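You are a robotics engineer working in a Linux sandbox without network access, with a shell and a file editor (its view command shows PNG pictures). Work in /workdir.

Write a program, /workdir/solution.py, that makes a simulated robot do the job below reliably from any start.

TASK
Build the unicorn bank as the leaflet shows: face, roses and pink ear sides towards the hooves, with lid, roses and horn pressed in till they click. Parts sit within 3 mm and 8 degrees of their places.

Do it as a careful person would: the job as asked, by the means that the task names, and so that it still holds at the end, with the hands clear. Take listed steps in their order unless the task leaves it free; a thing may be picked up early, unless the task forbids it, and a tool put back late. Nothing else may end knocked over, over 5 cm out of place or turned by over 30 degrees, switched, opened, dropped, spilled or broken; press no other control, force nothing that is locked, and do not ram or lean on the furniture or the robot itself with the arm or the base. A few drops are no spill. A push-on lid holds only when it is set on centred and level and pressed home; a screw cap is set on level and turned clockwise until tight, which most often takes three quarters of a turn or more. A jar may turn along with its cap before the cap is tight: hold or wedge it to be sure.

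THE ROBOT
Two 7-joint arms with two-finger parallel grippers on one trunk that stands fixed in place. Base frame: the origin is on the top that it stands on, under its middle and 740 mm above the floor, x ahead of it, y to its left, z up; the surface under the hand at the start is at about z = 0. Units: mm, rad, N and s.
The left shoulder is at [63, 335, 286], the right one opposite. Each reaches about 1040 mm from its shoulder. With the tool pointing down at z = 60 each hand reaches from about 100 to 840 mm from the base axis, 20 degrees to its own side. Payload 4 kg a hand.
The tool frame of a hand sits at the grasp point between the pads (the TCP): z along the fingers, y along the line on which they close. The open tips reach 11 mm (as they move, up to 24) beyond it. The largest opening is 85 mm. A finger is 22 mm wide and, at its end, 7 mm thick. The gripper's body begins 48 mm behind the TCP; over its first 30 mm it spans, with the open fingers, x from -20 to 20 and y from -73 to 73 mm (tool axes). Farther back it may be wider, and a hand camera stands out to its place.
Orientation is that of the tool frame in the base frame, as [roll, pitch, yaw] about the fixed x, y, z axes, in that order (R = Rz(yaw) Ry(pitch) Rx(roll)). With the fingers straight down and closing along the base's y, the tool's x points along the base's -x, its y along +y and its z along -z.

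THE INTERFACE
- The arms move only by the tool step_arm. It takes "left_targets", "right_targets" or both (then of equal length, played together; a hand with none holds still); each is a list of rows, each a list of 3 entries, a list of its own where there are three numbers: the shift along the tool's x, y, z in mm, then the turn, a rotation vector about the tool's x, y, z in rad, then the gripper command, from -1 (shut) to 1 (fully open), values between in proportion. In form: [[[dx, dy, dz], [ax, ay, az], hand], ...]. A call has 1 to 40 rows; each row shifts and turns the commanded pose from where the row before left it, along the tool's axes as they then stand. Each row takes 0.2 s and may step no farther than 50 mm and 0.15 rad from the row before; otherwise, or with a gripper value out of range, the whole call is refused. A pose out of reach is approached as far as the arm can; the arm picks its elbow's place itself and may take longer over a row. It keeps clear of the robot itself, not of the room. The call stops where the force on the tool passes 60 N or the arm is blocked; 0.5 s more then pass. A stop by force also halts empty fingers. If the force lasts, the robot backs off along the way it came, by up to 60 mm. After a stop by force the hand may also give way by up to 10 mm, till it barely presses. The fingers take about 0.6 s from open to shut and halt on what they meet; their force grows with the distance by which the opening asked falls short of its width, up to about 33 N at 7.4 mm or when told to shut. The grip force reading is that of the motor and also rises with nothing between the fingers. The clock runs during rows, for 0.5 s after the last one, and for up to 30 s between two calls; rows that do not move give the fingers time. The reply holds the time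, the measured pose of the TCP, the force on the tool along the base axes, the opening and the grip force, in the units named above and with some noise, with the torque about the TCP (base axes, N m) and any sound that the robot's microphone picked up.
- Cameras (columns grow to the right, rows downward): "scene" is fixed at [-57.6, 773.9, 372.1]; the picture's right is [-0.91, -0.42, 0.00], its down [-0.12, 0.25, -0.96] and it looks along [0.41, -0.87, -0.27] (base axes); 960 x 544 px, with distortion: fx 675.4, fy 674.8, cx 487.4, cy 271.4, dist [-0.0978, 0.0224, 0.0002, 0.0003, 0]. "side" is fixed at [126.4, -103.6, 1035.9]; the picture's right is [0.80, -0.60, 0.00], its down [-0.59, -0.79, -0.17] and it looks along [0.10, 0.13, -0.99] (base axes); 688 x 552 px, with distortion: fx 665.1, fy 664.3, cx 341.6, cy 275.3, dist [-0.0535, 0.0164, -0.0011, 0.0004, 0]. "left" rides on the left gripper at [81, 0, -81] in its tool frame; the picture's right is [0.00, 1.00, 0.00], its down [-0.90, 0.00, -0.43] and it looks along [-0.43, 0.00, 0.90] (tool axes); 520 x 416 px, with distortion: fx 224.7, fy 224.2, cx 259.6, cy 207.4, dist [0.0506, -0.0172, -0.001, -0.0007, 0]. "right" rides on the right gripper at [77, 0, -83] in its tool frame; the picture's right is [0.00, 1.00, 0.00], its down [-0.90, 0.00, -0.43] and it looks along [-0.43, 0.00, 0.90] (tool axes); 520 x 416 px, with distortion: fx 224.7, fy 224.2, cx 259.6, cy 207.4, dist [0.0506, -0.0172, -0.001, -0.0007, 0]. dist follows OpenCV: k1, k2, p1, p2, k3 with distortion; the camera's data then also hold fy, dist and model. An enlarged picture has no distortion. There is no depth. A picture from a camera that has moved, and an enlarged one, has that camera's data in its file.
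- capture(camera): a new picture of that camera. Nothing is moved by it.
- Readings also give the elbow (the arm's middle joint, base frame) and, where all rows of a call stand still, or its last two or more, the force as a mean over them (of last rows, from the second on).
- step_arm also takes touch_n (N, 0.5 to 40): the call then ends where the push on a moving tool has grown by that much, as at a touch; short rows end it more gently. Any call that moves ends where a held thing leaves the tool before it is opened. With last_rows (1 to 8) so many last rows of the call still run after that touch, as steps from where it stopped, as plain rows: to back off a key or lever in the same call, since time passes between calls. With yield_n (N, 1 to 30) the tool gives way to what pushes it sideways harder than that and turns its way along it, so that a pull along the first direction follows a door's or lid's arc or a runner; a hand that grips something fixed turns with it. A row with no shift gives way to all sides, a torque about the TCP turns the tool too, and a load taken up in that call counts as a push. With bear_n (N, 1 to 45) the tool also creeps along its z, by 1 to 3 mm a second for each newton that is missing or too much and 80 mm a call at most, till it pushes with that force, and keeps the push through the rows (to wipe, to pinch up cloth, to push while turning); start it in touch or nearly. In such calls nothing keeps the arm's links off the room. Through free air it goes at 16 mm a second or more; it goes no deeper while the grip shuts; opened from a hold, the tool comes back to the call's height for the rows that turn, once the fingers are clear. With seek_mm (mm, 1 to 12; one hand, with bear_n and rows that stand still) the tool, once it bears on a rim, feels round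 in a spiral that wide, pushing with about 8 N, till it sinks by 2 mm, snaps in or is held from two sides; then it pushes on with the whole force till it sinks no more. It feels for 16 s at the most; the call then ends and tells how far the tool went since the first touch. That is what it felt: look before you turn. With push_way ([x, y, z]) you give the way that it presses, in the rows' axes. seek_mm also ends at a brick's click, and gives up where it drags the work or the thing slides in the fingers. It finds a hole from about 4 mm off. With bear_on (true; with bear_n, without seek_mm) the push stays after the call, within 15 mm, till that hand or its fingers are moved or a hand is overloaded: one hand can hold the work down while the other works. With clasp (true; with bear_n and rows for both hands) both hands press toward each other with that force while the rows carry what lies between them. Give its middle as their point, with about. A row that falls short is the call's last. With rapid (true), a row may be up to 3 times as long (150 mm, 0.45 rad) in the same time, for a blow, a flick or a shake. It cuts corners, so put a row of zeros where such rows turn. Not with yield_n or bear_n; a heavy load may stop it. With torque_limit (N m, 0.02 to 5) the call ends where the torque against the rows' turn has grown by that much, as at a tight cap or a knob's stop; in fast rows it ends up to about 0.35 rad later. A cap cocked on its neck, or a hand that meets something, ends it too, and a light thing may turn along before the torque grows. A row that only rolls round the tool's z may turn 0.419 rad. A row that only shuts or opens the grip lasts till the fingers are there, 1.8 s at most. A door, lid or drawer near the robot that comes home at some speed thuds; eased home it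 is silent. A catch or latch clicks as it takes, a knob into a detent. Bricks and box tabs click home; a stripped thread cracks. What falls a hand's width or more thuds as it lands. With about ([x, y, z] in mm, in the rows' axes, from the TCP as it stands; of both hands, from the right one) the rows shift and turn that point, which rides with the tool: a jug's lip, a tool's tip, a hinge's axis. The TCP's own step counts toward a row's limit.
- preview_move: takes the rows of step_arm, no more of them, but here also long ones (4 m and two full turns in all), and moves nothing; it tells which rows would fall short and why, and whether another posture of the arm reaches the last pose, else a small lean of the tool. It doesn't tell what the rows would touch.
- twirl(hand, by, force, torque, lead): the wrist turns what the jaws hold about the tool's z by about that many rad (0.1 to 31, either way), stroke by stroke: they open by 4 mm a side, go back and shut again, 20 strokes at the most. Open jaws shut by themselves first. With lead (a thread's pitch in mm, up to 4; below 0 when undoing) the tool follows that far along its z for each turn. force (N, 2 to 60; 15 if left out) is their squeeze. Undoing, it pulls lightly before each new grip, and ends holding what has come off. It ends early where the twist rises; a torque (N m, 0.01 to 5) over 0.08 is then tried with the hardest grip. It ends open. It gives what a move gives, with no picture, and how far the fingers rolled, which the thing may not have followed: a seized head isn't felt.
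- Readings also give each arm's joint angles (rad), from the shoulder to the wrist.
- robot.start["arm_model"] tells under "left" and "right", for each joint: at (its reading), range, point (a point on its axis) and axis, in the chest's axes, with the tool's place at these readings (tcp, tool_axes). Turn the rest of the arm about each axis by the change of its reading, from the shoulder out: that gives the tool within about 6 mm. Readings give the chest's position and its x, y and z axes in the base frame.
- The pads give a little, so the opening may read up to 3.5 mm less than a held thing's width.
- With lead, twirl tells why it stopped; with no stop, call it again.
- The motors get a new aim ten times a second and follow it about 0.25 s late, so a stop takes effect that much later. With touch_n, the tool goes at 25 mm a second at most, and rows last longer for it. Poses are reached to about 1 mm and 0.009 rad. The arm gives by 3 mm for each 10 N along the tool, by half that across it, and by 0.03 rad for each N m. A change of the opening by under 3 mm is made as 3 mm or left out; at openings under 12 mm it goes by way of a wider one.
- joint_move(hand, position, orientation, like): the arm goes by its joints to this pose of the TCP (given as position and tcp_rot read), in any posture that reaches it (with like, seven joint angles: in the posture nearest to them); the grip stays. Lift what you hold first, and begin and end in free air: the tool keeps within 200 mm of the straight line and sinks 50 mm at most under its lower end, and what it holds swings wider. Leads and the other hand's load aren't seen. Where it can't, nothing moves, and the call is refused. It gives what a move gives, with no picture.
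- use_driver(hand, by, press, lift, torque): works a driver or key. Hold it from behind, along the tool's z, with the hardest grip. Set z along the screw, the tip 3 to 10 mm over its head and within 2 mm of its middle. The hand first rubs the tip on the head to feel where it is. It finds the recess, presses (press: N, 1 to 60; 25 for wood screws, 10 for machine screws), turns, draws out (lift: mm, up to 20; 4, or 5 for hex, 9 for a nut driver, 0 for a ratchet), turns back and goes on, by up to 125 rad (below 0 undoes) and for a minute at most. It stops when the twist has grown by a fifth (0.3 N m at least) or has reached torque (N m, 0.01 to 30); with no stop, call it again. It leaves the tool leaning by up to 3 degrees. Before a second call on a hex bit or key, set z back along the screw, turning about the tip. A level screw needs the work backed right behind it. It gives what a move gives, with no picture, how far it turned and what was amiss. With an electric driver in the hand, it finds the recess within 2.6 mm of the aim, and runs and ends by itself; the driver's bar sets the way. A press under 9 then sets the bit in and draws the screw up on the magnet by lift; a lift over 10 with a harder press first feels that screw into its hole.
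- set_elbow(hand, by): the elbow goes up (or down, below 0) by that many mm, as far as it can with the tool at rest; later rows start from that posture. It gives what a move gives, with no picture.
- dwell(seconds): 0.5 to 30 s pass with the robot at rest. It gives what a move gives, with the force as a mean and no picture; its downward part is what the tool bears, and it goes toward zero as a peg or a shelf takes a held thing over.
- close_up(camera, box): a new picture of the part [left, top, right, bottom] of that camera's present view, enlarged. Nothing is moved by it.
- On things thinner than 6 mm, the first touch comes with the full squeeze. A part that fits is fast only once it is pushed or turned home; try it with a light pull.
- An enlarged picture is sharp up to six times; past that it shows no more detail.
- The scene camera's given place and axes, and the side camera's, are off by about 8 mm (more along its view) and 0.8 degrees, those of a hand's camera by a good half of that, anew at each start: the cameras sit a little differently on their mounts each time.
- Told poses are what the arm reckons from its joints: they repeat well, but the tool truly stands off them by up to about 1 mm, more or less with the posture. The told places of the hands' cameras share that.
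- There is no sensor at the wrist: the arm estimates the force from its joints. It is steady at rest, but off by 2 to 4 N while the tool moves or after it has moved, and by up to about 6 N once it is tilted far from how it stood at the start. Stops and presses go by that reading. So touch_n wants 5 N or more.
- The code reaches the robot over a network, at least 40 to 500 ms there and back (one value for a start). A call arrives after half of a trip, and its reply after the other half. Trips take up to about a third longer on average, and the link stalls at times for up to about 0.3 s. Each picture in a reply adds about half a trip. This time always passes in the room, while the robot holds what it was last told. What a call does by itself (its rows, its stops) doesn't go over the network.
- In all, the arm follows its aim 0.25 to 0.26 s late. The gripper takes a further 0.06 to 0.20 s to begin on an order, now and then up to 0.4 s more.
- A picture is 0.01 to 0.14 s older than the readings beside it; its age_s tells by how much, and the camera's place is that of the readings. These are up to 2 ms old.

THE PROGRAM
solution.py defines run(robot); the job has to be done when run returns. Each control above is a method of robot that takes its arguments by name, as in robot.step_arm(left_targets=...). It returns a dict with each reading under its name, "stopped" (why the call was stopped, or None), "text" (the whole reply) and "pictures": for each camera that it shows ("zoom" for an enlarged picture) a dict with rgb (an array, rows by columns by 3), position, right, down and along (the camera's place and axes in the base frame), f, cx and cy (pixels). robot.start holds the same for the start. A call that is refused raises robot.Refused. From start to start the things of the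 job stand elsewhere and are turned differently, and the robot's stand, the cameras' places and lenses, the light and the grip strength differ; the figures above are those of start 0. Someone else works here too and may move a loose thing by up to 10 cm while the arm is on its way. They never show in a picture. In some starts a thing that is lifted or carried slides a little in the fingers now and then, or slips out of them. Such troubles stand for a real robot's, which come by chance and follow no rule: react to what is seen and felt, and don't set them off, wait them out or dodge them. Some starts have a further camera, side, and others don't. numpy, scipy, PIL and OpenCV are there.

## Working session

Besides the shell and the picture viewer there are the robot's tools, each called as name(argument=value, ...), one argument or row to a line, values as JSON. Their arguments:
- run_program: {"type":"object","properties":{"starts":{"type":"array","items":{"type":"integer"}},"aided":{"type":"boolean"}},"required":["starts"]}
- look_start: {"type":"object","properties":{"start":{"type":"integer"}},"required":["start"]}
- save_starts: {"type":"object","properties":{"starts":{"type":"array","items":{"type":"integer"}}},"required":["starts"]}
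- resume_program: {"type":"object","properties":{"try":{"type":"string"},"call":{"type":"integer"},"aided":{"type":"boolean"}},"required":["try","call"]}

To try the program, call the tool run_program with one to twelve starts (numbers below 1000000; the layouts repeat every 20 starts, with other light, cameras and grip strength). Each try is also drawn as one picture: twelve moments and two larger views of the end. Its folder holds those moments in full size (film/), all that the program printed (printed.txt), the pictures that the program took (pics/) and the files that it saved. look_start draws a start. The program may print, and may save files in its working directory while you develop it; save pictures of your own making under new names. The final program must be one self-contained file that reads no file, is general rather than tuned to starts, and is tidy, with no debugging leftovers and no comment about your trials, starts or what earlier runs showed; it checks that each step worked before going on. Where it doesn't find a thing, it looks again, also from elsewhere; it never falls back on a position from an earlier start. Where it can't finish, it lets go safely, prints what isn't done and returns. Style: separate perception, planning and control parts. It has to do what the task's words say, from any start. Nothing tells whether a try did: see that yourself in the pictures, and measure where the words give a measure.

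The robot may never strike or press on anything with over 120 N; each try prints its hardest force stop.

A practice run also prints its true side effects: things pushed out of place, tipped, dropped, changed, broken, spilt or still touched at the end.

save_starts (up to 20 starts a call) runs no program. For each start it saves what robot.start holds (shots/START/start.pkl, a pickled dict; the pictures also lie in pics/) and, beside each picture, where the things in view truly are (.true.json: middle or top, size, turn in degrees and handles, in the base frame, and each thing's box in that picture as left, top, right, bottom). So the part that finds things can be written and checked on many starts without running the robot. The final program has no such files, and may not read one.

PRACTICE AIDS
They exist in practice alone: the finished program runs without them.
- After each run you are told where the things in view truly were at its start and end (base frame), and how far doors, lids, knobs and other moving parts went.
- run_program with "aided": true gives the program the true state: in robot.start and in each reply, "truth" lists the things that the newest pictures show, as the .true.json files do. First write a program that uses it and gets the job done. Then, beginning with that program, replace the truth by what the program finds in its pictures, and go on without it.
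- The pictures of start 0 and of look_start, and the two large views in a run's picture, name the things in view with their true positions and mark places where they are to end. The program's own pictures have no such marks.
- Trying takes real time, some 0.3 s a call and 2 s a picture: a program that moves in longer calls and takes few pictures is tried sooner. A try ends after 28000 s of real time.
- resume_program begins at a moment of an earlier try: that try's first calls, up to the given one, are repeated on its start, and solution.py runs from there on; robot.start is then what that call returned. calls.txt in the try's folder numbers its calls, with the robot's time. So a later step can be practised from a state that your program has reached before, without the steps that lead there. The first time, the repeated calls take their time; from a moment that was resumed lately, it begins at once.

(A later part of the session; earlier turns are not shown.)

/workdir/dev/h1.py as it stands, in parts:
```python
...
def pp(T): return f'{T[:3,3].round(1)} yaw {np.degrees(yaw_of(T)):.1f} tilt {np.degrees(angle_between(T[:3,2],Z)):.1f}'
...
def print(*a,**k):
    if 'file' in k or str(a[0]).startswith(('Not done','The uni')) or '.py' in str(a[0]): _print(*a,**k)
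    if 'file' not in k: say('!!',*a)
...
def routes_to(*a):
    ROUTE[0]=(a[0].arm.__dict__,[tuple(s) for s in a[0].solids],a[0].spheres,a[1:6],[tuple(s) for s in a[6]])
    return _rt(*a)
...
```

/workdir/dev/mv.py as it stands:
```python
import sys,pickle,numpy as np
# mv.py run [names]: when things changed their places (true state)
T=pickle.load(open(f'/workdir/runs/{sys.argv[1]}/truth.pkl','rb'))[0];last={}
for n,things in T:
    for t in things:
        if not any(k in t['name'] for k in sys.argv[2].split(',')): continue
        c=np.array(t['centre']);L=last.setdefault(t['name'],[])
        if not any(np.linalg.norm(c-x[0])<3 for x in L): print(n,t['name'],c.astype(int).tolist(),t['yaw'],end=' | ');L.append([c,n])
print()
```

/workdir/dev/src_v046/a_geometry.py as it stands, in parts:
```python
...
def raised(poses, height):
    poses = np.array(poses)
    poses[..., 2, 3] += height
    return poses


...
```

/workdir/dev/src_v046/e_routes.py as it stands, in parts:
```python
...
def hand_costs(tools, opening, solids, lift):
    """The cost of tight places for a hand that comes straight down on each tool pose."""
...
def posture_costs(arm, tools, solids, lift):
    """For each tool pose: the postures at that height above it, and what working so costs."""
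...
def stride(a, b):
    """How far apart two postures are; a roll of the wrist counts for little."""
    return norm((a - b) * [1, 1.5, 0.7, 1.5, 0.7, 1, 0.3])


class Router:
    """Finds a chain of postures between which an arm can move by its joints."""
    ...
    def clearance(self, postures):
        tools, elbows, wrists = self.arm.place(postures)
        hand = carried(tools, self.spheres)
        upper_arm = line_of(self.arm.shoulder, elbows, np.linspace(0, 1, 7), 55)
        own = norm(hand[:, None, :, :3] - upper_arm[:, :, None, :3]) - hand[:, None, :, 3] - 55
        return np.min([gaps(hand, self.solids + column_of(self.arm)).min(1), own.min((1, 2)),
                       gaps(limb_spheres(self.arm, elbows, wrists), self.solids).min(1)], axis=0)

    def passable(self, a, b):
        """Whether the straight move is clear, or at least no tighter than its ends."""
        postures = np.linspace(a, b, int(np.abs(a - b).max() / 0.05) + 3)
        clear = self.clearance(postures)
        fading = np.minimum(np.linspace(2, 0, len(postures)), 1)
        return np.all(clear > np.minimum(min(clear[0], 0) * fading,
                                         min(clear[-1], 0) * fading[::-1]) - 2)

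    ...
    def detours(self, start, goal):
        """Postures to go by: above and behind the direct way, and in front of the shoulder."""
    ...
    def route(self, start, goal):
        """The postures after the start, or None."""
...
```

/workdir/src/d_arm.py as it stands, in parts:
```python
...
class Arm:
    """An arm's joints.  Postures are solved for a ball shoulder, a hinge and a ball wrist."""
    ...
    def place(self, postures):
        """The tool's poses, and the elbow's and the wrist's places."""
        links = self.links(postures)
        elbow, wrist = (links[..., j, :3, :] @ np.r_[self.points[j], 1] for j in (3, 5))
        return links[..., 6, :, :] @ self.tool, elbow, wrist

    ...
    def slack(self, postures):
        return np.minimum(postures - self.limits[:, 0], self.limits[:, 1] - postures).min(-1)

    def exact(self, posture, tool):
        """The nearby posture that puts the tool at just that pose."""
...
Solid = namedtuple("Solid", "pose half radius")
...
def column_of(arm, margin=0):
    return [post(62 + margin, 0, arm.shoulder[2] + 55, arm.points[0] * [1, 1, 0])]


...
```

```bash
cd /workdir && python3 dev/mv.py 048_start102 "maned"; ls runs/048_start102 runs/048_start104 runs/048_start109; cat dev/t69.py; sed -n 64,260p src/f_grasps.py
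```

```text
5 maned bank lid [176, 253, 26] 105.0 | 16 maned bank lid [133, 223, 19] 112.0 | 20 maned bank lid [118, 212, 19] 111.0 | 88 maned bank lid [118, 212, 74] 112.0 | 95 maned bank lid [281, 479, 19] 16.0 | 116 maned bank lid [281, 479, 74] 16.0 | 121 maned bank lid [323, -22, 163] -91.0 | 123 maned bank lid [283, 99, 164] -91.0 | 139 maned bank lid [283, 100, 100] -91.0 | 
runs/048_start102:
calls.txt
film
film.png
log.pkl
pics
printed.txt
route401.pkl
route88.pkl
solution.py
start.pkl
states.pkl
trace.txt
truth.pkl

runs/048_start104:
calls.txt
film
film.png
log.pkl
pics
printed.txt
route48.pkl
solution.py
start.pkl
states.pkl
trace.txt
truth.pkl

runs/048_start109:
calls.txt
film
film.png
log.pkl
pics
printed.txt
route488.pkl
solution.py
start.pkl
states.pkl
trace.txt
truth.pkl
from t49 import *
def setup(run,label,n):
    st=[x for l,x in meta(run)[3] if l==label and x['n']==n][0]
    S=pickle.load(open(f'/workdir/runs/{run}/start.pkl','rb'));chest=frame(np.transpose(S["chest axes"]), S["chest position"])
    room=Room();room.poses=st['poses'];room.built=st['built']
    arms=[Arm(S['arm_model'][s],chest) for s in('left','right')]
    return st,room,arms
if __name__=='__main__':
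    st,room,arms=setup('046_start98','lay_down',431)
    h=st['hands'][0];grip,posture,span=h[5],h[7],Span(*h[8]);print(posture,pp(h[2]),span,inverse(grip)[:3,2])
    tools,costs=resting_tools(arms,room,'horn',grip,span.wide);print(np.isfinite(costs).sum(),np.sort(costs)[:10])
    sol=room.solids(['horn'])+arm_solids(arms[1],st['hands'][1][7])
    p,w=posture_costs(arms[0],tools,sol,HOVER);print(np.isfinite(w.min(1)).sum())
    hc=hand_costs(tools,span.wide,sol+column_of(arms[0]),HOVER);print(np.isfinite(hc).sum(),np.isfinite(hc+w.min(1)+costs).sum())
    tot=hc+w.min(1)+costs
    for i in tot.argsort()[:10]: print(pp(tools[i]),tot[i])
    print([apply(t,finger_points(span.wide)[:,:3])[:,2].min() for t in tools[:1]],pp(tools[0]))
    print({k:v[:3,3].round() for k,v in room.poses.items()})
HOVER = 55.0                            # hands come straight down from so high


def gathered(choices, span):
    """Grasps from pairs of a pose and a cost."""
    choices = list(choices)
    return Grasps(np.reshape([pose for pose, _ in choices], (-1, 4, 4)),
                  np.array([cost for _, cost in choices], float), span)


def pinch(point, pointing, closing, depth, width, offset=0.0):
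    """The tool pose at which the pads hold a point, so far from their tips and middles."""
    across = np.cross(closing, pointing)
    return frame(np.column_stack([across, closing, pointing]),
                 point + pointing * (depth - fingertip(width)) - across * offset)


def sleeve_grasps():
    """Pinches on the wall, by preference upright and with a cheek towards the camera."""
    for angle, side, tilt in grid(np.arange(0, 360, 15) * DEG, (-1, 1), (-20 * DEG, 0, 20 * DEG)):
        closing = side * heading(angle)
        grasp = pinch(47.0 * heading(angle), turn(closing * tilt) @ -Z, closing, 13.0, 4.0)
        camera = apply(grasp, 80 * X) * [1, 1, 0]
        yield grasp, 2 * abs(tilt) + 1.5 * (angle_between(camera, -Y) > 60 * DEG)


def lid_grasps():
    """Pinches on the mane's sides, by preference upright and with the holes in sight."""
    for side, tilt in grid((-1, 1), np.arange(-60, 61, 15) * DEG):
        pointing = turn(X * tilt) @ -Z
        depth = (12.0 - 0.5 * PAD_WIDTH * abs(np.sin(tilt))) / np.cos(tilt)
        grasp = pinch(MANE_FOOT + 15.5 * Z, pointing, side * X, depth, MANE_SIZE[0])
        yield grasp, 1.5 * tilt ** 2 + (grasp[1, 0] > 0) * (0.4 + 4 * max(0, tilt))


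def ear_grasps(tilts):
    """Pinches on the faces, by preference deep and from the tip."""
    for side, tilt, depth in grid((-1, 1), np.array(tilts) * DEG, (10, 4)):
        grasp = pinch(19 * Z, turn(Y * -side * tilt) @ -Z, side * Y, depth, EAR_THICKNESS)
        yield grasp, 2 * tilt ** 2 + 0.1 * (10 - depth)


def edge_grasps(slants, sides=(1,)):
    """Pinches on an ear's edges where it is widest, slanting in from its tip over one face.

    A corner of each pad holds it.  Side 1 has the camera at the tab.
    """
    for face, slant, side in grid((-1, 1), slants, sides):
        pointing, height = turn(X * face * slant * DEG) @ -Z, 24 if slant == 90 else 12
        grasp = pinch(height * Z, pointing, -side * face * X, 0, 22.0, -side * PAD_WIDTH / 2)
        yield grasp, 0.02 * slant


def peg_grasps(kind, slants, sides=(1,)):
    """Pinches across a turned body, slanting in from its top; side 1 has the camera at the peg.

    The best ones have the body's axis deep between the pads, and low down on the body.
    """
    levels = np.arange(0.0, 32 if kind == "horn" else 15)
    for slant, side, height, reach in grid(slants, sides, levels[1:-1:2], np.arange(-4, 7, 1.5)):
        pointing = turn(Y * -slant * DEG) @ -Z
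        grasp = pinch(height * Z + reach * X, pointing, side * Y, 0, 19.0)
        axis = apply(inverse(grasp), levels[:, None] * Z)
        inside = np.minimum(PAD_WIDTH / 2 - np.abs(axis[:, 0]), fingertip(19.0) - axis[:, 2])
        firm = levels[inside > 2.5]
        if len(firm) >= 4:
            yield grasp, 0.1 * max(0, firm[0] - 3) + 0.3 * max(0, 6.5 - inside.max())


def clearing_grasps(name, pose, opening):
    """Pinches from any side that may get a small part out of a corner."""
    points = apply(pose, surface_points(SHAPES[kind_of(name)]))
    body = apply(pose, (8 if is_turned(name) else 14) * Z)
    for yaw, tilt, offset in grid(range(0, 360, 15), range(-60, 61, 20), (-7, 0, 7)):
        closing = heading(yaw * DEG)
        pointing = turn(closing * tilt * DEG) @ -Z
        local = apply(inverse(pinch(body, pointing, closing, 0, opening, offset)), points)
        between = local[np.abs(local[:, 0]) < PAD_WIDTH / 2 + 2, 1]
        middle = body + closing * (between.min() + between.max()) / 2
        for depth in (6, 3, 0) if np.ptp(between) < opening - 3 else ():
            grasp = inverse(pose) @ pinch(middle, pointing, closing, depth, opening - 5, offset)
            askew = abs(grasp[2, 1]) if is_turned(name) else 8 * abs(grasp[0, 1] * grasp[2, 1])
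            yield grasp, 0.1 * abs(offset) + 0.3 * (6 - depth) + askew


def usual_grasps(name):
    """The sets of grasps with which a part may be set in, the best first."""
    kind = kind_of(name)
    choices = {"sleeve": sleeve_grasps(), "lid": lid_grasps(),
               "rose": peg_grasps("rose", (45, 60, 72)), "ear": ear_grasps(range(-60, 61, 15)),
               "horn": peg_grasps("horn", (40, 50, 60, 70))}[kind]
    yield gathered(choices, SPANS[kind])
    if kind == "ear":
        yield gathered(edge_grasps((30, 40, 50, 60)), EDGEWISE)


def spins(name, step):
    """The turns about its own z that leave a part the same."""
    angles = np.arange(0, 360 if is_turned(name) else 1, step) * DEG
    return np.array([level_frame((0, 0, 0), angle) for angle in angles])


def seatings(room, name, step):
    """The poses at which a part may be let go in the bank, and costs for the shallow ones."""
    (entry, depths), poses = ENTRIES[kind_of(name)], room.seat(name) @ spins(name, step)
    return (np.vstack([raised(poses, entry - depth) for depth in depths]),
            np.repeat(0.3 * (depths[0] - np.array(depths)), len(poses)))


def lift_at_bank(name):
    return HOVER + ENTRIES[kind_of(name)][1][0]


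def costing(grasps, costs):
    """The grasps with some costs added, but for those that become impossible."""
    costs = grasps.costs + costs
    return Grasps(grasps.poses[np.isfinite(costs)], costs[np.isfinite(costs)], grasps.span)


def all_round(grasps, name, pose):
    """The grasps from every side of a turned part, beginning with the side that is up."""
    spun = spins(name, 12)
    if is_turned(name):
        spun = level_frame((0, 0, 0), np.arctan2(-pose[2, 1], -pose[2, 0])) @ spun
    return Grasps((spun @ grasps.poses[:, None]).reshape(-1, 4, 4),
                  grasps.costs.repeat(len(spun)), grasps.span)


def lean_costs(tools):
    """Tools have to point downward, by preference with their fingers at the same height."""
    return np.where(tools[:, 2, 2] < -0.4, 4 * tools[:, 2, 1] ** 2, np.inf)


def for_taking(arm, solids, pose, grasps):
    """Those grasps with which an arm can take a part at that pose."""
    wide = grasps.span.wide
    between = as_spheres(grid(np.linspace(-0.5, 0.5, 5) * PAD_WIDTH,
                              np.linspace(-0.5, 0.5, 9) * wide,
                              fingertip(wide) - np.array([0, 6, 12])))
    grasps = costing(grasps, lean_costs(pose @ grasps.poses))
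    grasps = costing(grasps, site_costs(arm, pose @ grasps.poses, wide, solids, HOVER))
    alone = gaps(carried(pose @ grasps.poses, between), solids, 1).min(1) > 0
    return costing(grasps, np.where(alone, 0, np.inf))


def for_setting(arm, room, solids, name, grasps):
    """Those grasps with which an arm can set a part in."""
    poses, depth_costs = seatings(room, name, 20)
    tools = (poses @ grasps.poses[:, None]).reshape(-1, 4, 4)
    costs = site_costs(arm, tools, grasps.span.loose, solids, lift_at_bank(name))
    return costing(grasps, (costs.reshape(-1, len(poses)) + depth_costs).min(1))


def first_usable(sets):
    return next((grasps for grasps in sets if len(grasps.costs)), None)


def building_grasps(arm, room, solids, name):
    """The grasps with which an arm can take a part and also set it in, or None."""
    pose = room.poses[name]
    return first_usable(
        for_taking(arm, solids, pose,
                   all_round(for_setting(arm, room, solids, name, grasps), name, pose))
        for grasps in usual_grasps(name))


# The ways in which each kind of part may be let go a little above the table, the best first.
# A rose or the horn that lies has its x pointing down.  An ear that is let go at a lean, on its
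# tab or on an edge, falls on its back.
ON_ITS_BACK = frame(turn(X * -90 * DEG), (0, -14, 2.5))
ON_ITS_FACE = frame(turn(X * 90 * DEG), (0, 14, 2.5))
ON_ITS_TAB = frame(turn(X * -16 * DEG), (0, -15, EAR_TAB[1] + 0.5))
ON_AN_EDGE = [frame(turn(Y * roll * DEG), 11 * Z) @ ON_ITS_BACK for roll in (-60, 60)]
RESTS = {
    "sleeve": [frame(place=Z * (SLEEVE_HEIGHT + 0.5))],
    "lid": [frame(place=Z * (LID_DEPTH + 0.5))],
    "rose": [frame(turn(Y * 86 * DEG), (-3, 0, 10.7)), frame(turn(Y * np.pi), 17 * Z),
             frame(place=Z * (PEG_LENGTH + 0.5))],
    "horn": [frame(turn(Y * 102 * DEG), (-22, 0, 13.9))],
    "ear": [ON_ITS_BACK, ON_ITS_TAB, *ON_AN_EDGE, ON_ITS_FACE],
}
RELAYING = 18.0                         # what it costs to lay a part down once more


def for_resting(rest, grasps):
    """Those grasps that leave room for the table when their part rests so."""
    tools = rest @ grasps.poses
    return costing(grasps, lean_costs(tools) + hand_costs(tools, grasps.span.wide, [TABLE], HOVER))


def tipping_grasps():
    """The grasps with which an ear that lies on its face can be stood on its tab."""
    return for_resting(ON_ITS_TAB, gathered(edge_grasps(range(30, 51, 5), (1, -1)), EDGEWISE))


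def shifting_grasps(arm, room, solids, name):
    """The grasps with which an arm can take a part to lay it down afresh, or None."""
```

```bash
cd /workdir && cat > dev/t80.py <<'EOF'
from t49 import *
import sys
def load(f):
    armd,solids,spheres,(start,tools,costs,opening,lift),near=pickle.load(open(f,'rb'))
    arm=Arm.__new__(Arm);arm.__dict__.update(armd)
    r=Router.__new__(Router);r.arm=arm;r.solids=[Solid(*s) for s in solids];r.spheres=spheres
    return r,start,tools,costs,opening,lift,[Solid(*s) for s in near]
if __name__=='__main__':
  for f in sys.argv[1:]:
    r,start,tools,costs,opening,lift,near=load('/workdir/runs/'+f);arm=r.arm
    print(f,'start',start.round(2),'clear',r.clearance(start[None]),'slack',arm.slack(start[None]),pp(arm.place(start)[0]),len(tools))
    postures,working=posture_costs(arm,tools,r.solids,lift);working=working+0.35*stride(postures,start)
    c=costs+working.min(1);fit=np.isfinite(c);print(' posture ok',fit.sum())
    if fit.any(): c[fit]+=hand_costs(tools[fit],opening,near+column_of(arm),lift)
    print(' hand ok',np.isfinite(c).sum())
    for i in c.argsort()[:3]:
        for ch in working[i].argsort()[:2]:
            if np.isfinite(c[i]+working[i,ch]):
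                g=arm.exact(postures[i,ch],raised(tools[i],lift));d=r.detours(start,g)
                print('  goal',g.round(2),pp(raised(tools[i],lift)),'clear',r.clearance(g[None]).round(),'detours',len(d),'from start',sum(r.passable(start,x) for x in d),'to goal',sum(r.passable(x,g) for x in d),'route',r.route(start,g) is not None)
EOF
cd dev && python3 t80.py 048_start102/route88.pkl 048_start102/route401.pkl 048_start104/route48.pkl 048_start109/route488.pkl; cat ../src/d_arm.py
```

```text
048_start102/route88.pkl start [ 2.61  0.65  0.45  2.44  0.23  0.78 -2.74] clear [5.028] slack [0.091] [ 85.32 199.75  96.01] yaw -159.3 tilt 135.3 360
 posture ok 175
 hand ok 156
  goal [ 0.66  0.81  0.74  2.08  0.57  0.51 -2.17] [449.23 490.57  96.73] yaw -93.4 tilt 135.1 clear [30.] detours 22 from start 3 to goal 15 route False
  goal [ 0.43  0.72  0.39  2.08  0.92  0.68 -2.49] [449.23 490.57  96.73] yaw -93.4 tilt 135.1 clear [30.] detours 25 from start 3 to goal 16 route False
  goal [ 1.37  0.77  0.37  1.91  1.09 -0.61 -0.86] [ 240.77 -280.57   96.73] yaw 86.6 tilt 135.1 clear [40.] detours 18 from start 3 to goal 11 route False
  goal [ 1.11  0.75 -0.01  1.9   0.97 -0.4  -0.6 ] [ 240.77 -280.57   96.73] yaw 86.6 tilt 135.1 clear [40.] detours 18 from start 3 to goal 9 route False
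  goal [ 0.6   0.78  0.76  2.21  0.79  0.39 -2.32] [414.23 525.57  96.73] yaw -93.4 tilt 135.1 clear [40.] detours 23 from start 3 to goal 18 route False
  goal [ 0.6   0.78  0.76  2.21 -2.36 -0.39  0.82] [414.23 525.57  96.73] yaw -93.4 tilt 135.1 clear [40.] detours 17 from start 3 to goal 9 route False
048_start102/route401.pkl start [ 1.2   1.04  0.63  1.24 -0.33  1.6  -2.68] clear [7.631] slack [0.377] [343.76   9.57  81.9 ] yaw -59.3 tilt 144.9 108
 posture ok 70
 hand ok 0
048_start104/route48.pkl start [ 0.51  0.33 -0.72  1.78  0.24  1.12  0.1 ] clear [40.] slack [0.747] [248.03  -1.02 240.53] yaw -19.4 tilt 179.6 1
 posture ok 1
 hand ok 0
048_start109/route488.pkl start [-1.49 -0.98 -2.42  1.27 -0.41  1.59  0.46] clear [9.881] slack [0.454] [162.24 -88.41 107.8 ] yaw 100.4 tilt 150.1 40
 posture ok 40
 hand ok 40
  goal [-0.9  -1.27 -2.3   1.37  0.09  1.34 -2.14] [139.05 -86.61  77.3 ] yaw -152.9 tilt 118.3 clear [9.] detours 14 from start 10 to goal 4 route False
  goal [-0.81 -1.38 -2.06  1.37 -0.14  1.36 -1.95] [139.05 -86.61  77.3 ] yaw -152.9 tilt 118.3 clear [9.] detours 14 from start 10 to goal 4 route False
  goal [-0.9  -1.26 -2.3   1.38  0.09  1.34 -2.14] [140.79 -85.71  77.7 ] yaw -152.9 tilt 118.3 clear [8.] detours 14 from start 10 to goal 4 route False
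  goal [-0.81 -1.38 -2.06  1.37 -0.13  1.35 -1.94] [140.79 -85.71  77.7 ] yaw -152.9 tilt 118.3 clear [8.] detours 14 from start 10 to goal 4 route False
  goal [-0.9  -1.26 -2.3   1.38  0.09  1.33 -2.14] [142.53 -84.82  78.11] yaw -152.9 tilt 118.3 clear [7.] detours 14 from start 10 to goal 4 route False
  goal [-0.81 -1.38 -2.06  1.38 -0.13  1.35 -1.94] [142.53 -84.82  78.11] yaw -152.9 tilt 118.3 clear [7.] detours 14 from start 10 to goal 4 route False
# ======================================================================================
# Planning: the arms' kinematics, and clearance from what stands in the room
# ======================================================================================

def turns(axis, angles):
    """Rotation matrices about one unit axis, for an array of angles."""
    cross = np.cross(np.eye(3), axis)
    angles = np.asarray(angles)[..., None, None]
    return np.eye(3) + np.sin(angles) * cross + (1 - np.cos(angles)) * (cross @ cross)


def ball_angles(rotations):
    """Both sets of z-y-z angles of each rotation, along a new last but one axis."""
    first = np.arctan2(rotations[..., 1, 2], rotations[..., 0, 2])
    bend = np.arccos(np.clip(rotations[..., 2, 2], -1, 1))
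    last = np.arctan2(rotations[..., 2, 1], -rotations[..., 2, 0])
    return wrap(np.stack([np.stack([first, bend, last], -1),
                          np.stack([first + np.pi, -bend, last + np.pi], -1)], -2))


class Arm:
    """An arm's joints.  Postures are solved for a ball shoulder, a hinge and a ball wrist."""

    SWIVELS = np.arange(-75, 76, 15) * DEG      # the elbow's lean from straight up

    def __init__(self, model, chest):
        self.limits = np.array(model["range"])
        self.zero = np.array(model["at"])
        self.points = apply(chest, model["point"])
        self.axes = unit(model["axis"]) @ chest[:3, :3].T
        self.tool = chest @ frame(np.transpose(model["tool_axes"]), model["tcp"])
        links = self.links(np.zeros(7))
        axes = np.einsum("jab,jb->ja", links[:, :3, :3], self.axes)
        self.upright = np.column_stack([np.cross(axes[1], Z), axes[1], Z])
        self.signs = np.sign([axis @ (axes[1] if j % 2 else Z) for j, axis in enumerate(axes)])
        self.flange = self.upright.T @ (links[6] @ self.tool)[:3, :3]
        self.shoulder = self.points[1]
        self.lengths = norm(np.diff([*self.points[1::2], self.tool[:3, 3]], axis=0))

    def links(self, postures):
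        """How each link has moved from the model's posture, as (..., 7, 4, 4)."""
        moved, links = np.eye(4), []
        for point, axis, angle in zip(self.points, self.axes,
                                      np.moveaxis(postures - self.zero, -1, 0)):
            step = np.zeros(np.shape(angle) + (4, 4))
            step[..., :3, :3] = turns(axis, angle)
            step[..., :3, 3] = point - step[..., :3, :3] @ point
            step[..., 3, 3] = 1
            moved = moved @ step
            links.append(moved)
        return np.stack(links, -3)

    def place(self, postures):
        """The tool's poses, and the elbow's and the wrist's places."""
        links = self.links(postures)
        elbow, wrist = (links[..., j, :3, :] @ np.r_[self.points[j], 1] for j in (3, 5))
        return links[..., 6, :, :] @ self.tool, elbow, wrist

    def postures(self, tools):
        """For n tool poses: postures (n, k, 7), their elbows (n, k, 3) and their slack (n, k).

        Slack is the least distance to a joint's limit, below 0 where there is no such posture.
        """
        upper, fore, hand = self.lengths
        wrists = tools[:, :3, 3] - hand * tools[:, :3, 2]
        span, way = norm(wrists - self.shoulder), unit(wrists - self.shoulder)
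        bend = np.arccos(np.clip((span ** 2 - upper ** 2 - fore ** 2) / (2 * upper * fore), -1, 1))
        side = unit(np.cross(Z, way))
        lean = (np.cos(self.SWIVELS)[:, None] * np.cross(way, side)[:, None]
                + np.sin(self.SWIVELS)[:, None] * side[:, None])
        rise = np.arctan2(fore * np.sin(bend), upper + fore * np.cos(bend))[:, None, None]
        along = np.cos(rise) * way[:, None] + np.sin(rise) * lean
        hinge = self.signs[3] * np.cross(lean, way[:, None])
        at_shoulder = self.upright.T @ np.stack([np.cross(hinge, along), hinge, along], -1)
        forearm = at_shoulder @ turns(Y, self.signs[3] * bend)[:, None]
        at_wrist = (np.swapaxes(forearm, -1, -2)
                    @ (self.upright.T @ tools[:, :3, :3] @ self.flange.T)[:, None])
        postures = np.zeros((len(tools), len(self.SWIVELS), 2, 2, 7))
        postures[..., :3] = ball_angles(at_shoulder)[:, :, :, None] * self.signs[:3]
        postures[..., 3] = bend[:, None, None, None]
        postures[..., 4:] = ball_angles(at_wrist)[:, :, None] * self.signs[4:]
        postures = postures.reshape(len(tools), 4 * len(self.SWIVELS), 7)
        elbows = np.repeat(self.shoulder + upper * along, 4, axis=1)
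        return postures, elbows, self.slack(postures)

    def slack(self, postures):
        return np.minimum(postures - self.limits[:, 0], self.limits[:, 1] - postures).min(-1)

    def exact(self, posture, tool):
        """The nearby posture that puts the tool at just that pose."""
        weights = np.array([1, 1, 1, 300, 300, 300])
        for _ in range(4):
            links = self.links(posture)
            axes = np.einsum("jab,jb->ja", links[:, :3, :3], self.axes)
            points = np.einsum("jab,jb->ja", links[:, :3, :3], self.points) + links[:, :3, 3]
            reached = links[6] @ self.tool
            slopes = (np.c_[np.cross(axes, reached[:3, 3] - points), axes] * weights).T
            posture = posture + slopes.T @ np.linalg.solve(
                slopes @ slopes.T + 400 * np.eye(6), difference(reached, tool) * weights)
        return posture


Solid = namedtuple("Solid", "pose half radius")
Solid.__doc__ = "A box about the pose's origin, grown by the radius in its x-y plane."


def block(width, depth, low, high, at=(0, 0, 0)):
    return Solid(frame(place=np.add(at, Z * (low + high) / 2)),
                 np.array([width, depth, high - low]) / 2, 0.0)


def post(radius, low, high, at=(0, 0, 0)):
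    return block(0, 0, low, high, at)._replace(radius=radius)


def placed(pose, solids):
    return [solid._replace(pose=pose @ solid.pose) for solid in solids]


def rod(start, end, radius):
    return placed(axis_frame(start, end - start),
                  [post(radius, -radius, norm(end - start) + radius)])


def boxes_of(solid):
    """The solid's pose, and boxes in it that together cover it."""
    angles = np.array((20, 37, 53, 70) if solid.radius else (0,)) * DEG
    corners = [solid.half + 1.1 * solid.radius * heading(angle) for angle in angles]
    return solid.pose, [np.array([-corner, corner]) for corner in corners]


PEG_SHAPE = [post(2.75, -PEG_LENGTH, 0)]
BOARD_SHAPE = [block(BOARD_SIZE, BOARD_SIZE, 0, BOARD_TOP)]
SHAPES = {
    "cup": [post(CUP_FOOT, 0, FOOT_HEIGHT), post(CUP_OUTER, 0, CUP_HEIGHT)]
           + [post(HOOF_RADIUS, 0, HOOF_HEIGHT + 2, hoof) for hoof in HOOVES],
    "sleeve": [post(SLEEVE_OUTER, -SLEEVE_HEIGHT, 0)],
    "lid": [post(LID_RADIUS, -LID_DEPTH, 0), block(*MANE_SIZE[:2], 0, MANE_SIZE[2], MANE_FOOT)],
    "rose": PEG_SHAPE + [post(9.5, 0, 5.5), post(10.5, 5.5, 16)],
    "horn": PEG_SHAPE + [post(10.5, 0, 19), post(9.2, 19, 30), post(7, 30, 44), post(4, 44, 60)],
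    "ear": [block(EAR_TAB[0], EAR_THICKNESS, -EAR_TAB[1], 0), block(25, EAR_THICKNESS, 0, 27),
            block(17, EAR_THICKNESS, 27, 41)],
    "board": BOARD_SHAPE,
    "rack": BOARD_SHAPE + [block(*size, at) for size, at in RACK_BLOCKS],
    "leaflet": [block(LEAFLET_WIDTH, 130, 0, 100, Y * 130)] + placed(
        frame(turn(X * LEAFLET_SLOPE)),
        [block(LEAFLET_WIDTH + 20, LEAFLET_LENGTH, -40, 4, Y * LEAFLET_LENGTH / 2)]),
}
# The table, the trunk, and the bounds that keep the arms off the walls and the shelf ahead.
TABLE = block(4000, 4000, -200, 0)
SURROUNDINGS = [TABLE, post(52, 0, 75), block(160, 60, 65, 100), block(120, 80, 70, 135, X * -80),
                *rod(np.array([10, -6, 95]), np.array([-180, 0, 900]), 30),
                block(4000, 200, 0, 1500, Y * -665), block(200, 4000, 0, 1500, X * 780),
                block(400, 4000, 595, 690, X * 625), block(400, 4000, 510, 690, X * 730)]

# The gripper behind its fingers, as spheres (x, y, z, radius) with a margin.
HAND_BODY = np.array(
    [(x, y, -70, 22) for x in (-4, 4) for y in (-53, -26, 0, 26, 53)]
    + [(0, y, -92, 26) for y in (-35, 0, 35)] + [(0, 0, z, 46) for z in range(-135, -320, -30)]
    + [(82, 0, -99, 32), (50, 0, -108, 22)] + [(62, y, -153, 25) for y in (-28, 0, 28)]
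    + [(-46, y, z, 17) for y in (-9, 9) for z in (-95, -112)], float)


def finger_points(opening):
    """Points on both fingers, as spheres without a radius."""
    counts = [(5, 2, 8), (3, 2, 6), (3, 4, 3)] * 2
    return as_spheres(np.vstack([grid(*map(np.linspace, *box, count))
                                 for box, count in zip(finger_boxes(opening), counts)]))


def as_spheres(points, radius=0.0):
    return np.concatenate([points, np.full_like(points[..., :1], radius)], -1)


def surface_points(solids):
    """A few points on the edges of some solids."""
    ring = circle(1, count=12)
    return np.vstack([apply(solid.pose, np.sign(ring + 1e-3) * solid.half * [1, 1, 0]
                            + ring * solid.radius + Z * side * solid.half[2])
                      for solid in solids for side in (-1, 0, 1)])


def carried(tools, spheres):
    """Spheres of the tool's frame at each of n tool poses, as (n, m, 4)."""
    moved = np.empty((len(tools), *spheres.shape))
    moved[..., :3] = spheres[:, :3] @ np.swapaxes(tools[:, :3, :3], 1, 2) + tools[:, None, :3, 3]
    moved[..., 3] = spheres[:, 3]
    return moved


def gaps(spheres, solids, enough=40.0):
    """Each sphere's distance from the nearest solid, up to a distance that is enough."""
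    points, radii = spheres[..., :3].reshape(-1, 3).astype(np.float32), spheres[..., 3].ravel()
    least = np.full(len(points), enough, float)
    low, high = points.min(0, initial=np.inf), points.max(0, initial=-np.inf)
    reach = enough + radii.max(initial=0)
    for solid in solids:
        axes, centre = solid.pose[:3, :3], solid.pose[:3, 3]
        span = np.abs(axes) @ (solid.half + [solid.radius, solid.radius, 0])
        if np.max(np.maximum(low - centre, centre - high) - span) > reach:
            continue
        x, y, z = (np.abs((points - np.float32(centre)) @ np.float32(axes))
                   - np.float32(solid.half)).T
        flat = outside(x, y) - solid.radius
        least = np.minimum(least, outside(flat, z) - radii)
    return least.reshape(spheres.shape[:-1])


def outside(a, b):
    """The signed distance from a corner, given those from its two sides."""
    return np.sqrt(np.maximum(a, 0) ** 2 + np.maximum(b, 0) ** 2) + np.minimum(np.maximum(a, b), 0)


def lies_free(ear, floor, solids):
    """Whether an ear at that pose has a floor all under it, and nothing to lean on."""
    outline = apply(ear, mirrored(EAR_FACE, 0)) * [1, 1, 0]
    under, over = (gaps(as_spheres(outline + Z * (floor + rise)), solids) for rise in (-1, 5))
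    return under.max() < 0 and over.min() > 4.5


def line_of(start, end, shares, radius):
    """Spheres at some shares of the way between two arrays of points."""
    start, end = np.broadcast_arrays(start, end)
    shares = np.array(shares)[:, None]
    return as_spheres(start[..., None, :] * (1 - shares) + end[..., None, :] * shares, radius)


def limb_spheres(arm, elbows, wrists):
    return np.concatenate([line_of(arm.shoulder, elbows, (0.5, 0.75, 1), 62),
                           line_of(elbows, wrists, (0.25, 0.5, 0.75, 1), 56)], -2)


def column_of(arm, margin=0):
    return [post(62 + margin, 0, arm.shoulder[2] + 55, arm.points[0] * [1, 1, 0])]


def arm_solids(arm, posture):
    """An arm as it stands, for the other one to keep clear of."""
    tool, elbow, wrist = arm.place(posture)
    return (column_of(arm) + rod(arm.shoulder, elbow, 70) + rod(elbow, wrist, 65)
            + placed(tool, [post(62, -320, -100), post(115, -175, -45), post(80, -45, 35)]))


class Room:
    """Where the things were last seen, and which of them are built in."""

    def __init__(self):
        self.poses = {}
        self.built = ["cup"]

    def solids(self, without=()):
        return SURROUNDINGS + self.things(without)

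    def things(self, without=()):
        return [solid for name, pose in self.poses.items() if name not in without
                for solid in placed(pose, SHAPES[kind_of(name)])]

    def seat(self, name):
        """The pose at which a part belongs."""
        if name in SEATS:
            return self.poses["lid"] @ frame(place=SEATS[name])
        return raised(self.poses["cup"], SLEEVE_SEAT if name == "sleeve" else LID_SEAT)

    def stand(self, ear):
        """The pose at which an ear is supplied."""
        return self.poses["rack"] @ frame(place=EAR_STANDS[ear])

    def filled(self):
        return [name for name in self.built if name in SEATS]

    def move_bank(self, name, pose):
        """Take the whole bank to where one of its parts is seen."""
        motion = levelled(pose) @ inverse(self.poses.setdefault(name, pose))
        self.poses.update({part: motion @ self.poses[part] for part in self.built})
```

```bash
cd /workdir && ls runs/*/route*.pkl | tr '\n' ' '; cat > dev/t81.py <<'EOF'
from t80 import *
import glob,time
for f in sorted(glob.glob('/workdir/runs/0[4]*/route*.pkl')):
    try: r,start,tools,costs,opening,lift,near=load(f)
    except Exception as e: print(f,e);continue
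    arm=r.arm
    postures,working=posture_costs(arm,tools,r.solids,lift);working=working+0.35*stride(postures,start)
    c=costs+working.min(1);fit=np.isfinite(c)
    if fit.any(): c[fit]+=hand_costs(tools[fit],opening,near+column_of(arm),lift)
    t=time.time();ok=next(routes_to(r,start,tools,costs,opening,lift,near),None)
    print(f[14:],len(tools),fit.sum(),np.isfinite(c).sum(),'clear',r.clearance(start[None]).round(),'route',None if ok is None else len(ok[1]),f'{time.time()-t:.1f}s')
EOF
cd dev && python3 t81.py
```

```text
runs/013_start17/route.pkl runs/014_start17/route.pkl runs/014_start9/route.pkl runs/015_start17/route.pkl runs/015_start9/route.pkl runs/017_start17/route.pkl runs/018_start17/route.pkl runs/019_start17/route.pkl runs/020_start17/route.pkl runs/021_start17/route.pkl runs/022_start17/route.pkl runs/023_start17/route.pkl runs/025_start17/route.pkl runs/026_start17/route.pkl runs/027_start9/route152.pkl runs/027_start9/route153.pkl runs/027_start9/route154.pkl runs/027_start9/route155.pkl runs/027_start9/route156.pkl runs/027_start9/route157.pkl runs/027_start9/route158.pkl runs/027_start9/route159.pkl runs/027_start9/route160.pkl runs/027_start9/route161.pkl runs/027_start9/route162.pkl runs/027_start9/route163.pkl runs/027_start9/route164.pkl runs/027_start9/route165.pkl runs/027_start9/route166.pkl runs/027_start9/route167.pkl runs/027_start9/route168.pkl runs/027_start9/route169.pkl runs/027_start9/route170.pkl runs/027_start9/route171.pkl runs/027_start9/route172.pkl runs/027_start9/route173.pkl runs/027_start9/route174.pkl runs/027_start9/route175.pkl runs/027_start9/route176.pkl runs/027_start9/route177.pkl runs/027_start9/route178.pkl runs/027_start9/route179.pkl runs/027_start9/route180.pkl runs/027_start9/route181.pkl runs/027_start9/route182.pkl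 runs/027_start9/route183.pkl runs/027_start9/route184.pkl runs/027_start9/route185.pkl runs/027_start9/route186.pkl runs/027_start9/route187.pkl runs/027_start9/route188.pkl runs/027_start9/route189.pkl runs/027_start9/route190.pkl runs/027_start9/route191.pkl runs/027_start9/route192.pkl runs/027_start9/route193.pkl runs/027_start9/route194.pkl runs/027_start9/route195.pkl runs/027_start9/route196.pkl runs/027_start9/route197.pkl runs/027_start9/route198.pkl runs/027_start9/route199.pkl runs/027_start9/route200.pkl runs/027_start9/route201.pkl runs/027_start9/route202.pkl runs/027_start9/route203.pkl runs/027_start9/route204.pkl runs/027_start9/route205.pkl runs/027_start9/route206.pkl runs/027_start9/route207.pkl runs/027_start9/route208.pkl runs/027_start9/route209.pkl runs/027_start9/route210.pkl runs/027_start9/route211.pkl runs/027_start9/route212.pkl runs/027_start9/route213.pkl runs/027_start9/route214.pkl runs/027_start9/route215.pkl runs/027_start9/route216.pkl runs/027_start9/route217.pkl runs/027_start9/route218.pkl runs/027_start9/route219.pkl runs/027_start9/route220.pkl runs/027_start9/route221.pkl runs/027_start9/route222.pkl runs/027_start9/route223.pkl runs/027_start9/route224.pkl runs/027_start9/route225.pkl runs/027_start9/route226.pkl runs/027_start9/route227.pkl runs/027_start9/route228.pkl runs/027_start9/route229.pkl runs/027_start9/route230.pkl runs/027_start9/route231.pkl runs/027_start9/route232.pkl runs/027_start9/route233.pkl runs/027_start9/route234.pkl runs/027_start9/route235.pkl runs/028_start14/route152.pkl runs/028_start18/route0.pkl runs/028_start18/route2.pkl runs/030_start24/route0.pkl runs/030_start24/route2.pkl runs/030_start25/route353.pkl runs/030_start32/route22.pkl runs/030_start9/route372.pkl runs/030_start9/route408.pkl runs/030_start9/route443.pkl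 runs/030_start9/route479.pkl runs/032_start26/route71.pkl runs/032_start26/route72.pkl runs/032_start37/route600.pkl runs/032_start37/route601.pkl runs/032_start37/route602.pkl runs/032_start37/route603.pkl runs/034_start44/route79.pkl runs/036_start41/route715.pkl runs/036_start41/route82.pkl runs/036_start41/route904.pkl runs/036_start41/route981.pkl runs/036_start42/route636.pkl runs/036_start42/route681.pkl runs/036_start42/route797.pkl runs/036_start42/route868.pkl runs/036_start43/route465.pkl runs/036_start44/route387.pkl runs/036_start44/route391.pkl runs/036_start44/route424.pkl runs/036_start44/route431.pkl runs/036_start50/route658.pkl runs/036_start51/route582.pkl runs/036_start53/route79.pkl runs/037_start43/route594.pkl runs/037_start43/route867.pkl runs/037_start47/route159.pkl runs/037_start49/route277.pkl runs/037_start49/route278.pkl runs/037_start49/route279.pkl runs/037_start49/route503.pkl runs/043_start65/route19.pkl runs/043_start66/route262.pkl runs/043_start69/route273.pkl runs/043_start69/route479.pkl runs/043_start69/route512.pkl runs/043_start69/route545.pkl runs/043_start70/route230.pkl runs/043_start70/route444.pkl runs/043_start70/route62.pkl runs/043_start73/route211.pkl runs/043_start73/route474.pkl runs/043_start73/route507.pkl runs/043_start73/route540.pkl runs/044_start73/route510.pkl runs/044_start73/route546.pkl runs/046_start81/route490.pkl runs/046_start81/route552.pkl runs/046_start89/route367.pkl runs/046_start94/route84.pkl runs/046_start98/route431.pkl runs/048_start102/route401.pkl runs/048_start102/route88.pkl runs/048_start104/route48.pkl runs/048_start109/route488.pkl 043_start65/route19.pkl 7 0 0 clear [8.] route None 0.0s
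043_start66/route262.pkl 26 26 26 clear [1.] route None 6.5s
043_start69/route273.pkl 4 4 4 clear [28.] route None 5.0s
043_start69/route479.pkl 7 0 0 clear [10.] route None 0.0s
043_start69/route512.pkl 7 0 0 clear [8.] route None 0.0s
043_start69/route545.pkl 7 0 0 clear [9.] route None 0.0s
043_start70/route230.pkl 108 26 0 clear [16.] route None 0.0s
043_start70/route444.pkl 108 66 0 clear [37.] route None 0.1s
043_start70/route62.pkl 1 1 0 clear [40.] route None 0.0s
043_start73/route211.pkl 108 27 0 clear [-0.] route None 0.0s
043_start73/route474.pkl 7 0 0 clear [8.] route None 0.0s
043_start73/route507.pkl 7 0 0 clear [9.] route None 0.0s
043_start73/route540.pkl 7 0 0 clear [8.] route None 0.0s
044_start73/route510.pkl 7 0 0 clear [9.] route None 0.0s
044_start73/route546.pkl 7 0 0 clear [8.] route None 0.0s
046_start81/route490.pkl 7 0 0 clear [10.] route None 0.0s
046_start81/route552.pkl 7 0 0 clear [9.] route None 0.0s
046_start89/route367.pkl 30 30 30 clear [1.] route None 4.8s
046_start94/route84.pkl 1 0 0 clear [4.] route None 0.0s
046_start98/route431.pkl 360 0 0 clear [28.] route None 0.1s
048_start102/route401.pkl 108 70 0 clear [8.] route None 0.1s
048_start102/route88.pkl 360 175 156 clear [5.] route None 10.4s
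048_start104/route48.pkl 1 1 0 clear [40.] route None 0.0s
048_start109/route488.pkl 40 40 40 clear [10.] route None 3.8s
```

```bash
cd /workdir && cp -r src dev/src_v048 && cat > dev/t82.py <<'EOF'
from t80 import *
import glob,time
def grow(self,start,goals,rounds=400):
    rng=np.random.default_rng(0)
    trees=[[[start]],[[g] for g in goals]]
    def steer(tree,aim,most):
        path=min(tree,key=lambda p:stride(p[-1],aim));far=stride(path[-1],aim)
        step=path[-1]+(aim-path[-1])*min(1,most/max(far,1e-9))
        if self.arm.slack(step)>0.05 and self.arm.place(step)[0][2,2]<-0.2 and self.clearance(step[None])[0]>0 and self.passable(path[-1],step):
            tree.append(path+[step]);return tree[-1]
    for k in range(rounds):
        a,b=trees[k%2],trees[1-k%2]
        aim=start+rng.random()*(goals[rng.integers(len(goals))]-start)+rng.normal(0,0.6,7)
        p=steer(a,aim,0.5)
        if p is None: continue
        q=min(b,key=lambda x:stride(x[-1],p[-1]))
        if self.passable(p[-1],q[-1]):
            path=p+q[::-1];path=path if k%2==0 else path[::-1]
            out=[0]
            while out[-1]<len(path)-1: out.append(max(j for j in range(out[-1]+1,len(path)) if j==out[-1]+1 or self.passable(path[out[-1]],path[j])))
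            return k,[path[i] for i in out]
        steer(b,p[-1],0.5)
    return k,None
for f in '043_start66/route262 043_start69/route273 046_start89/route367 048_start102/route88 048_start109/route488'.split()+[x[14:-4] for x in sorted(glob.glob('/workdir/runs/03[2-7]*/route*.pkl'))]:
    try: r,start,tools,costs,opening,lift,near=load('/workdir/runs/'+f+'.pkl')
    except Exception as e: print(f,e);continue
    arm=r.arm
    postures,working=posture_costs(arm,tools,r.solids,lift);working=working+0.35*stride(postures,start)
    c=costs+working.min(1);fit=np.isfinite(c)
    if fit.any(): c[fit]+=hand_costs(tools[fit],opening,near+column_of(arm),lift)
    if not np.isfinite(c).any(): continue
    goals=[arm.exact(postures[i,ch],raised(tools[i],lift)) for i in c.argsort()[:6] for ch in working[i].argsort()[:2] if np.isfinite(c[i]+working[i,ch])]
    t=time.time();k,p=grow(r,start,goals)
    print(f,len(goals),r.clearance(np.array([start,goals[0]])).round(),k,None if p is None else (len(p),round(sum(stride(a,b) for a,b in zip(p,p[1:])),1),round(stride(p[0],p[-1]),1),max(arm.place(np.linspace(a,b,20))[0][:,2,2].max() for a,b in zip(p,p[1:])).round(2)),f'{time.time()-t:.1f}s')
EOF
cd dev && python3 t82.py
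```

```text
043_start66/route262 12 [1. 8.] 399 None 1.5s
043_start69/route273 8 [28. -5.] 0 (3, np.float64(1.4), np.float64(1.2), np.float64(-0.71)) 0.0s
046_start89/route367 12 [1. 8.] 399 None 1.9s
048_start102/route88 12 [ 5. 30.] 35 (3, np.float64(2.7), np.float64(2.1), np.float64(-0.71)) 0.3s
048_start109/route488 12 [10.  9.] 399 None 1.7s
036_start44/route387 6 [26. 34.] 399 None 1.8s
036_start44/route391 6 [27. 34.] 399 None 2.1s
036_start44/route424 4 [32. 22.] 353 (4, np.float64(4.5), np.float64(3.2), np.float64(-0.5)) 2.0s
036_start44/route431 6 [40. 21.] 399 None 2.3s
036_start51/route582 12 [28. 40.] 135 (3, np.float64(3.8), np.float64(2.9), np.float64(-0.51)) 0.7s
037_start47/route159 4 [-36. -15.] 15 (3, np.float64(2.5), np.float64(2.2), np.float64(-0.71)) 0.1s
037_start49/route277 12 [17. 40.] 213 (4, np.float64(4.2), np.float64(2.9), np.float64(-0.4)) 0.8s
037_start49/route278 12 [40. 40.] 146 (5, np.float64(5.3), np.float64(3.3), np.float64(-0.78)) 0.6s
037_start49/route279 12 [37. 37.] 121 (5, np.float64(4.7), np.float64(2.9), np.float64(-0.77)) 0.5s
```

```bash
cd /workdir/dev && sed -i 's/rounds=400/rounds=3000/; s/p=steer(a,aim,0.5)/most=rng.uniform(0.1,0.6);p=steer(a,aim,most)/; s/steer(b,p\[-1\],0.5)/steer(b,p[-1],most)/' t82.py && python3 t82.py
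```

```text
043_start66/route262 12 [1. 8.] 2303 (7, np.float64(6.4), np.float64(1.1), np.float64(-0.75)) 9.2s
043_start69/route273 8 [28. -5.] 0 (3, np.float64(1.4), np.float64(1.2), np.float64(-0.71)) 0.0s
046_start89/route367 12 [1. 8.] 2999 None 12.5s
048_start102/route88 12 [ 5. 30.] 145 (4, np.float64(2.5), np.float64(2.1), np.float64(-0.63)) 0.8s
048_start109/route488 12 [10.  9.] 2502 (7, np.float64(6.5), np.float64(1.1), np.float64(-0.51)) 11.3s
036_start44/route387 6 [26. 34.] 2999 None 19.2s
036_start44/route391 6 [27. 34.] 2999 None 21.9s
036_start44/route424 4 [32. 22.] 912 (4, np.float64(4.9), np.float64(3.2), np.float64(-0.44)) 6.6s
036_start44/route431 6 [40. 21.] 2999 None 27.1s
036_start51/route582 12 [28. 40.] 153 (4, np.float64(3.5), np.float64(3.1), np.float64(-0.65)) 1.4s
037_start47/route159 4 [-36. -15.] 3 (3, np.float64(2.5), np.float64(2.2), np.float64(-0.71)) 0.0s
037_start49/route277 12 [17. 40.] 298 (4, np.float64(4.1), np.float64(2.9), np.float64(-0.82)) 1.9s
037_start49/route278 12 [40. 40.] 144 (5, np.float64(4.3), np.float64(3.0), np.float64(-0.85)) 0.9s
037_start49/route279 12 [37. 37.] 451 (4, np.float64(4.3), np.float64(3.0), np.float64(-0.86)) 2.4s
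```

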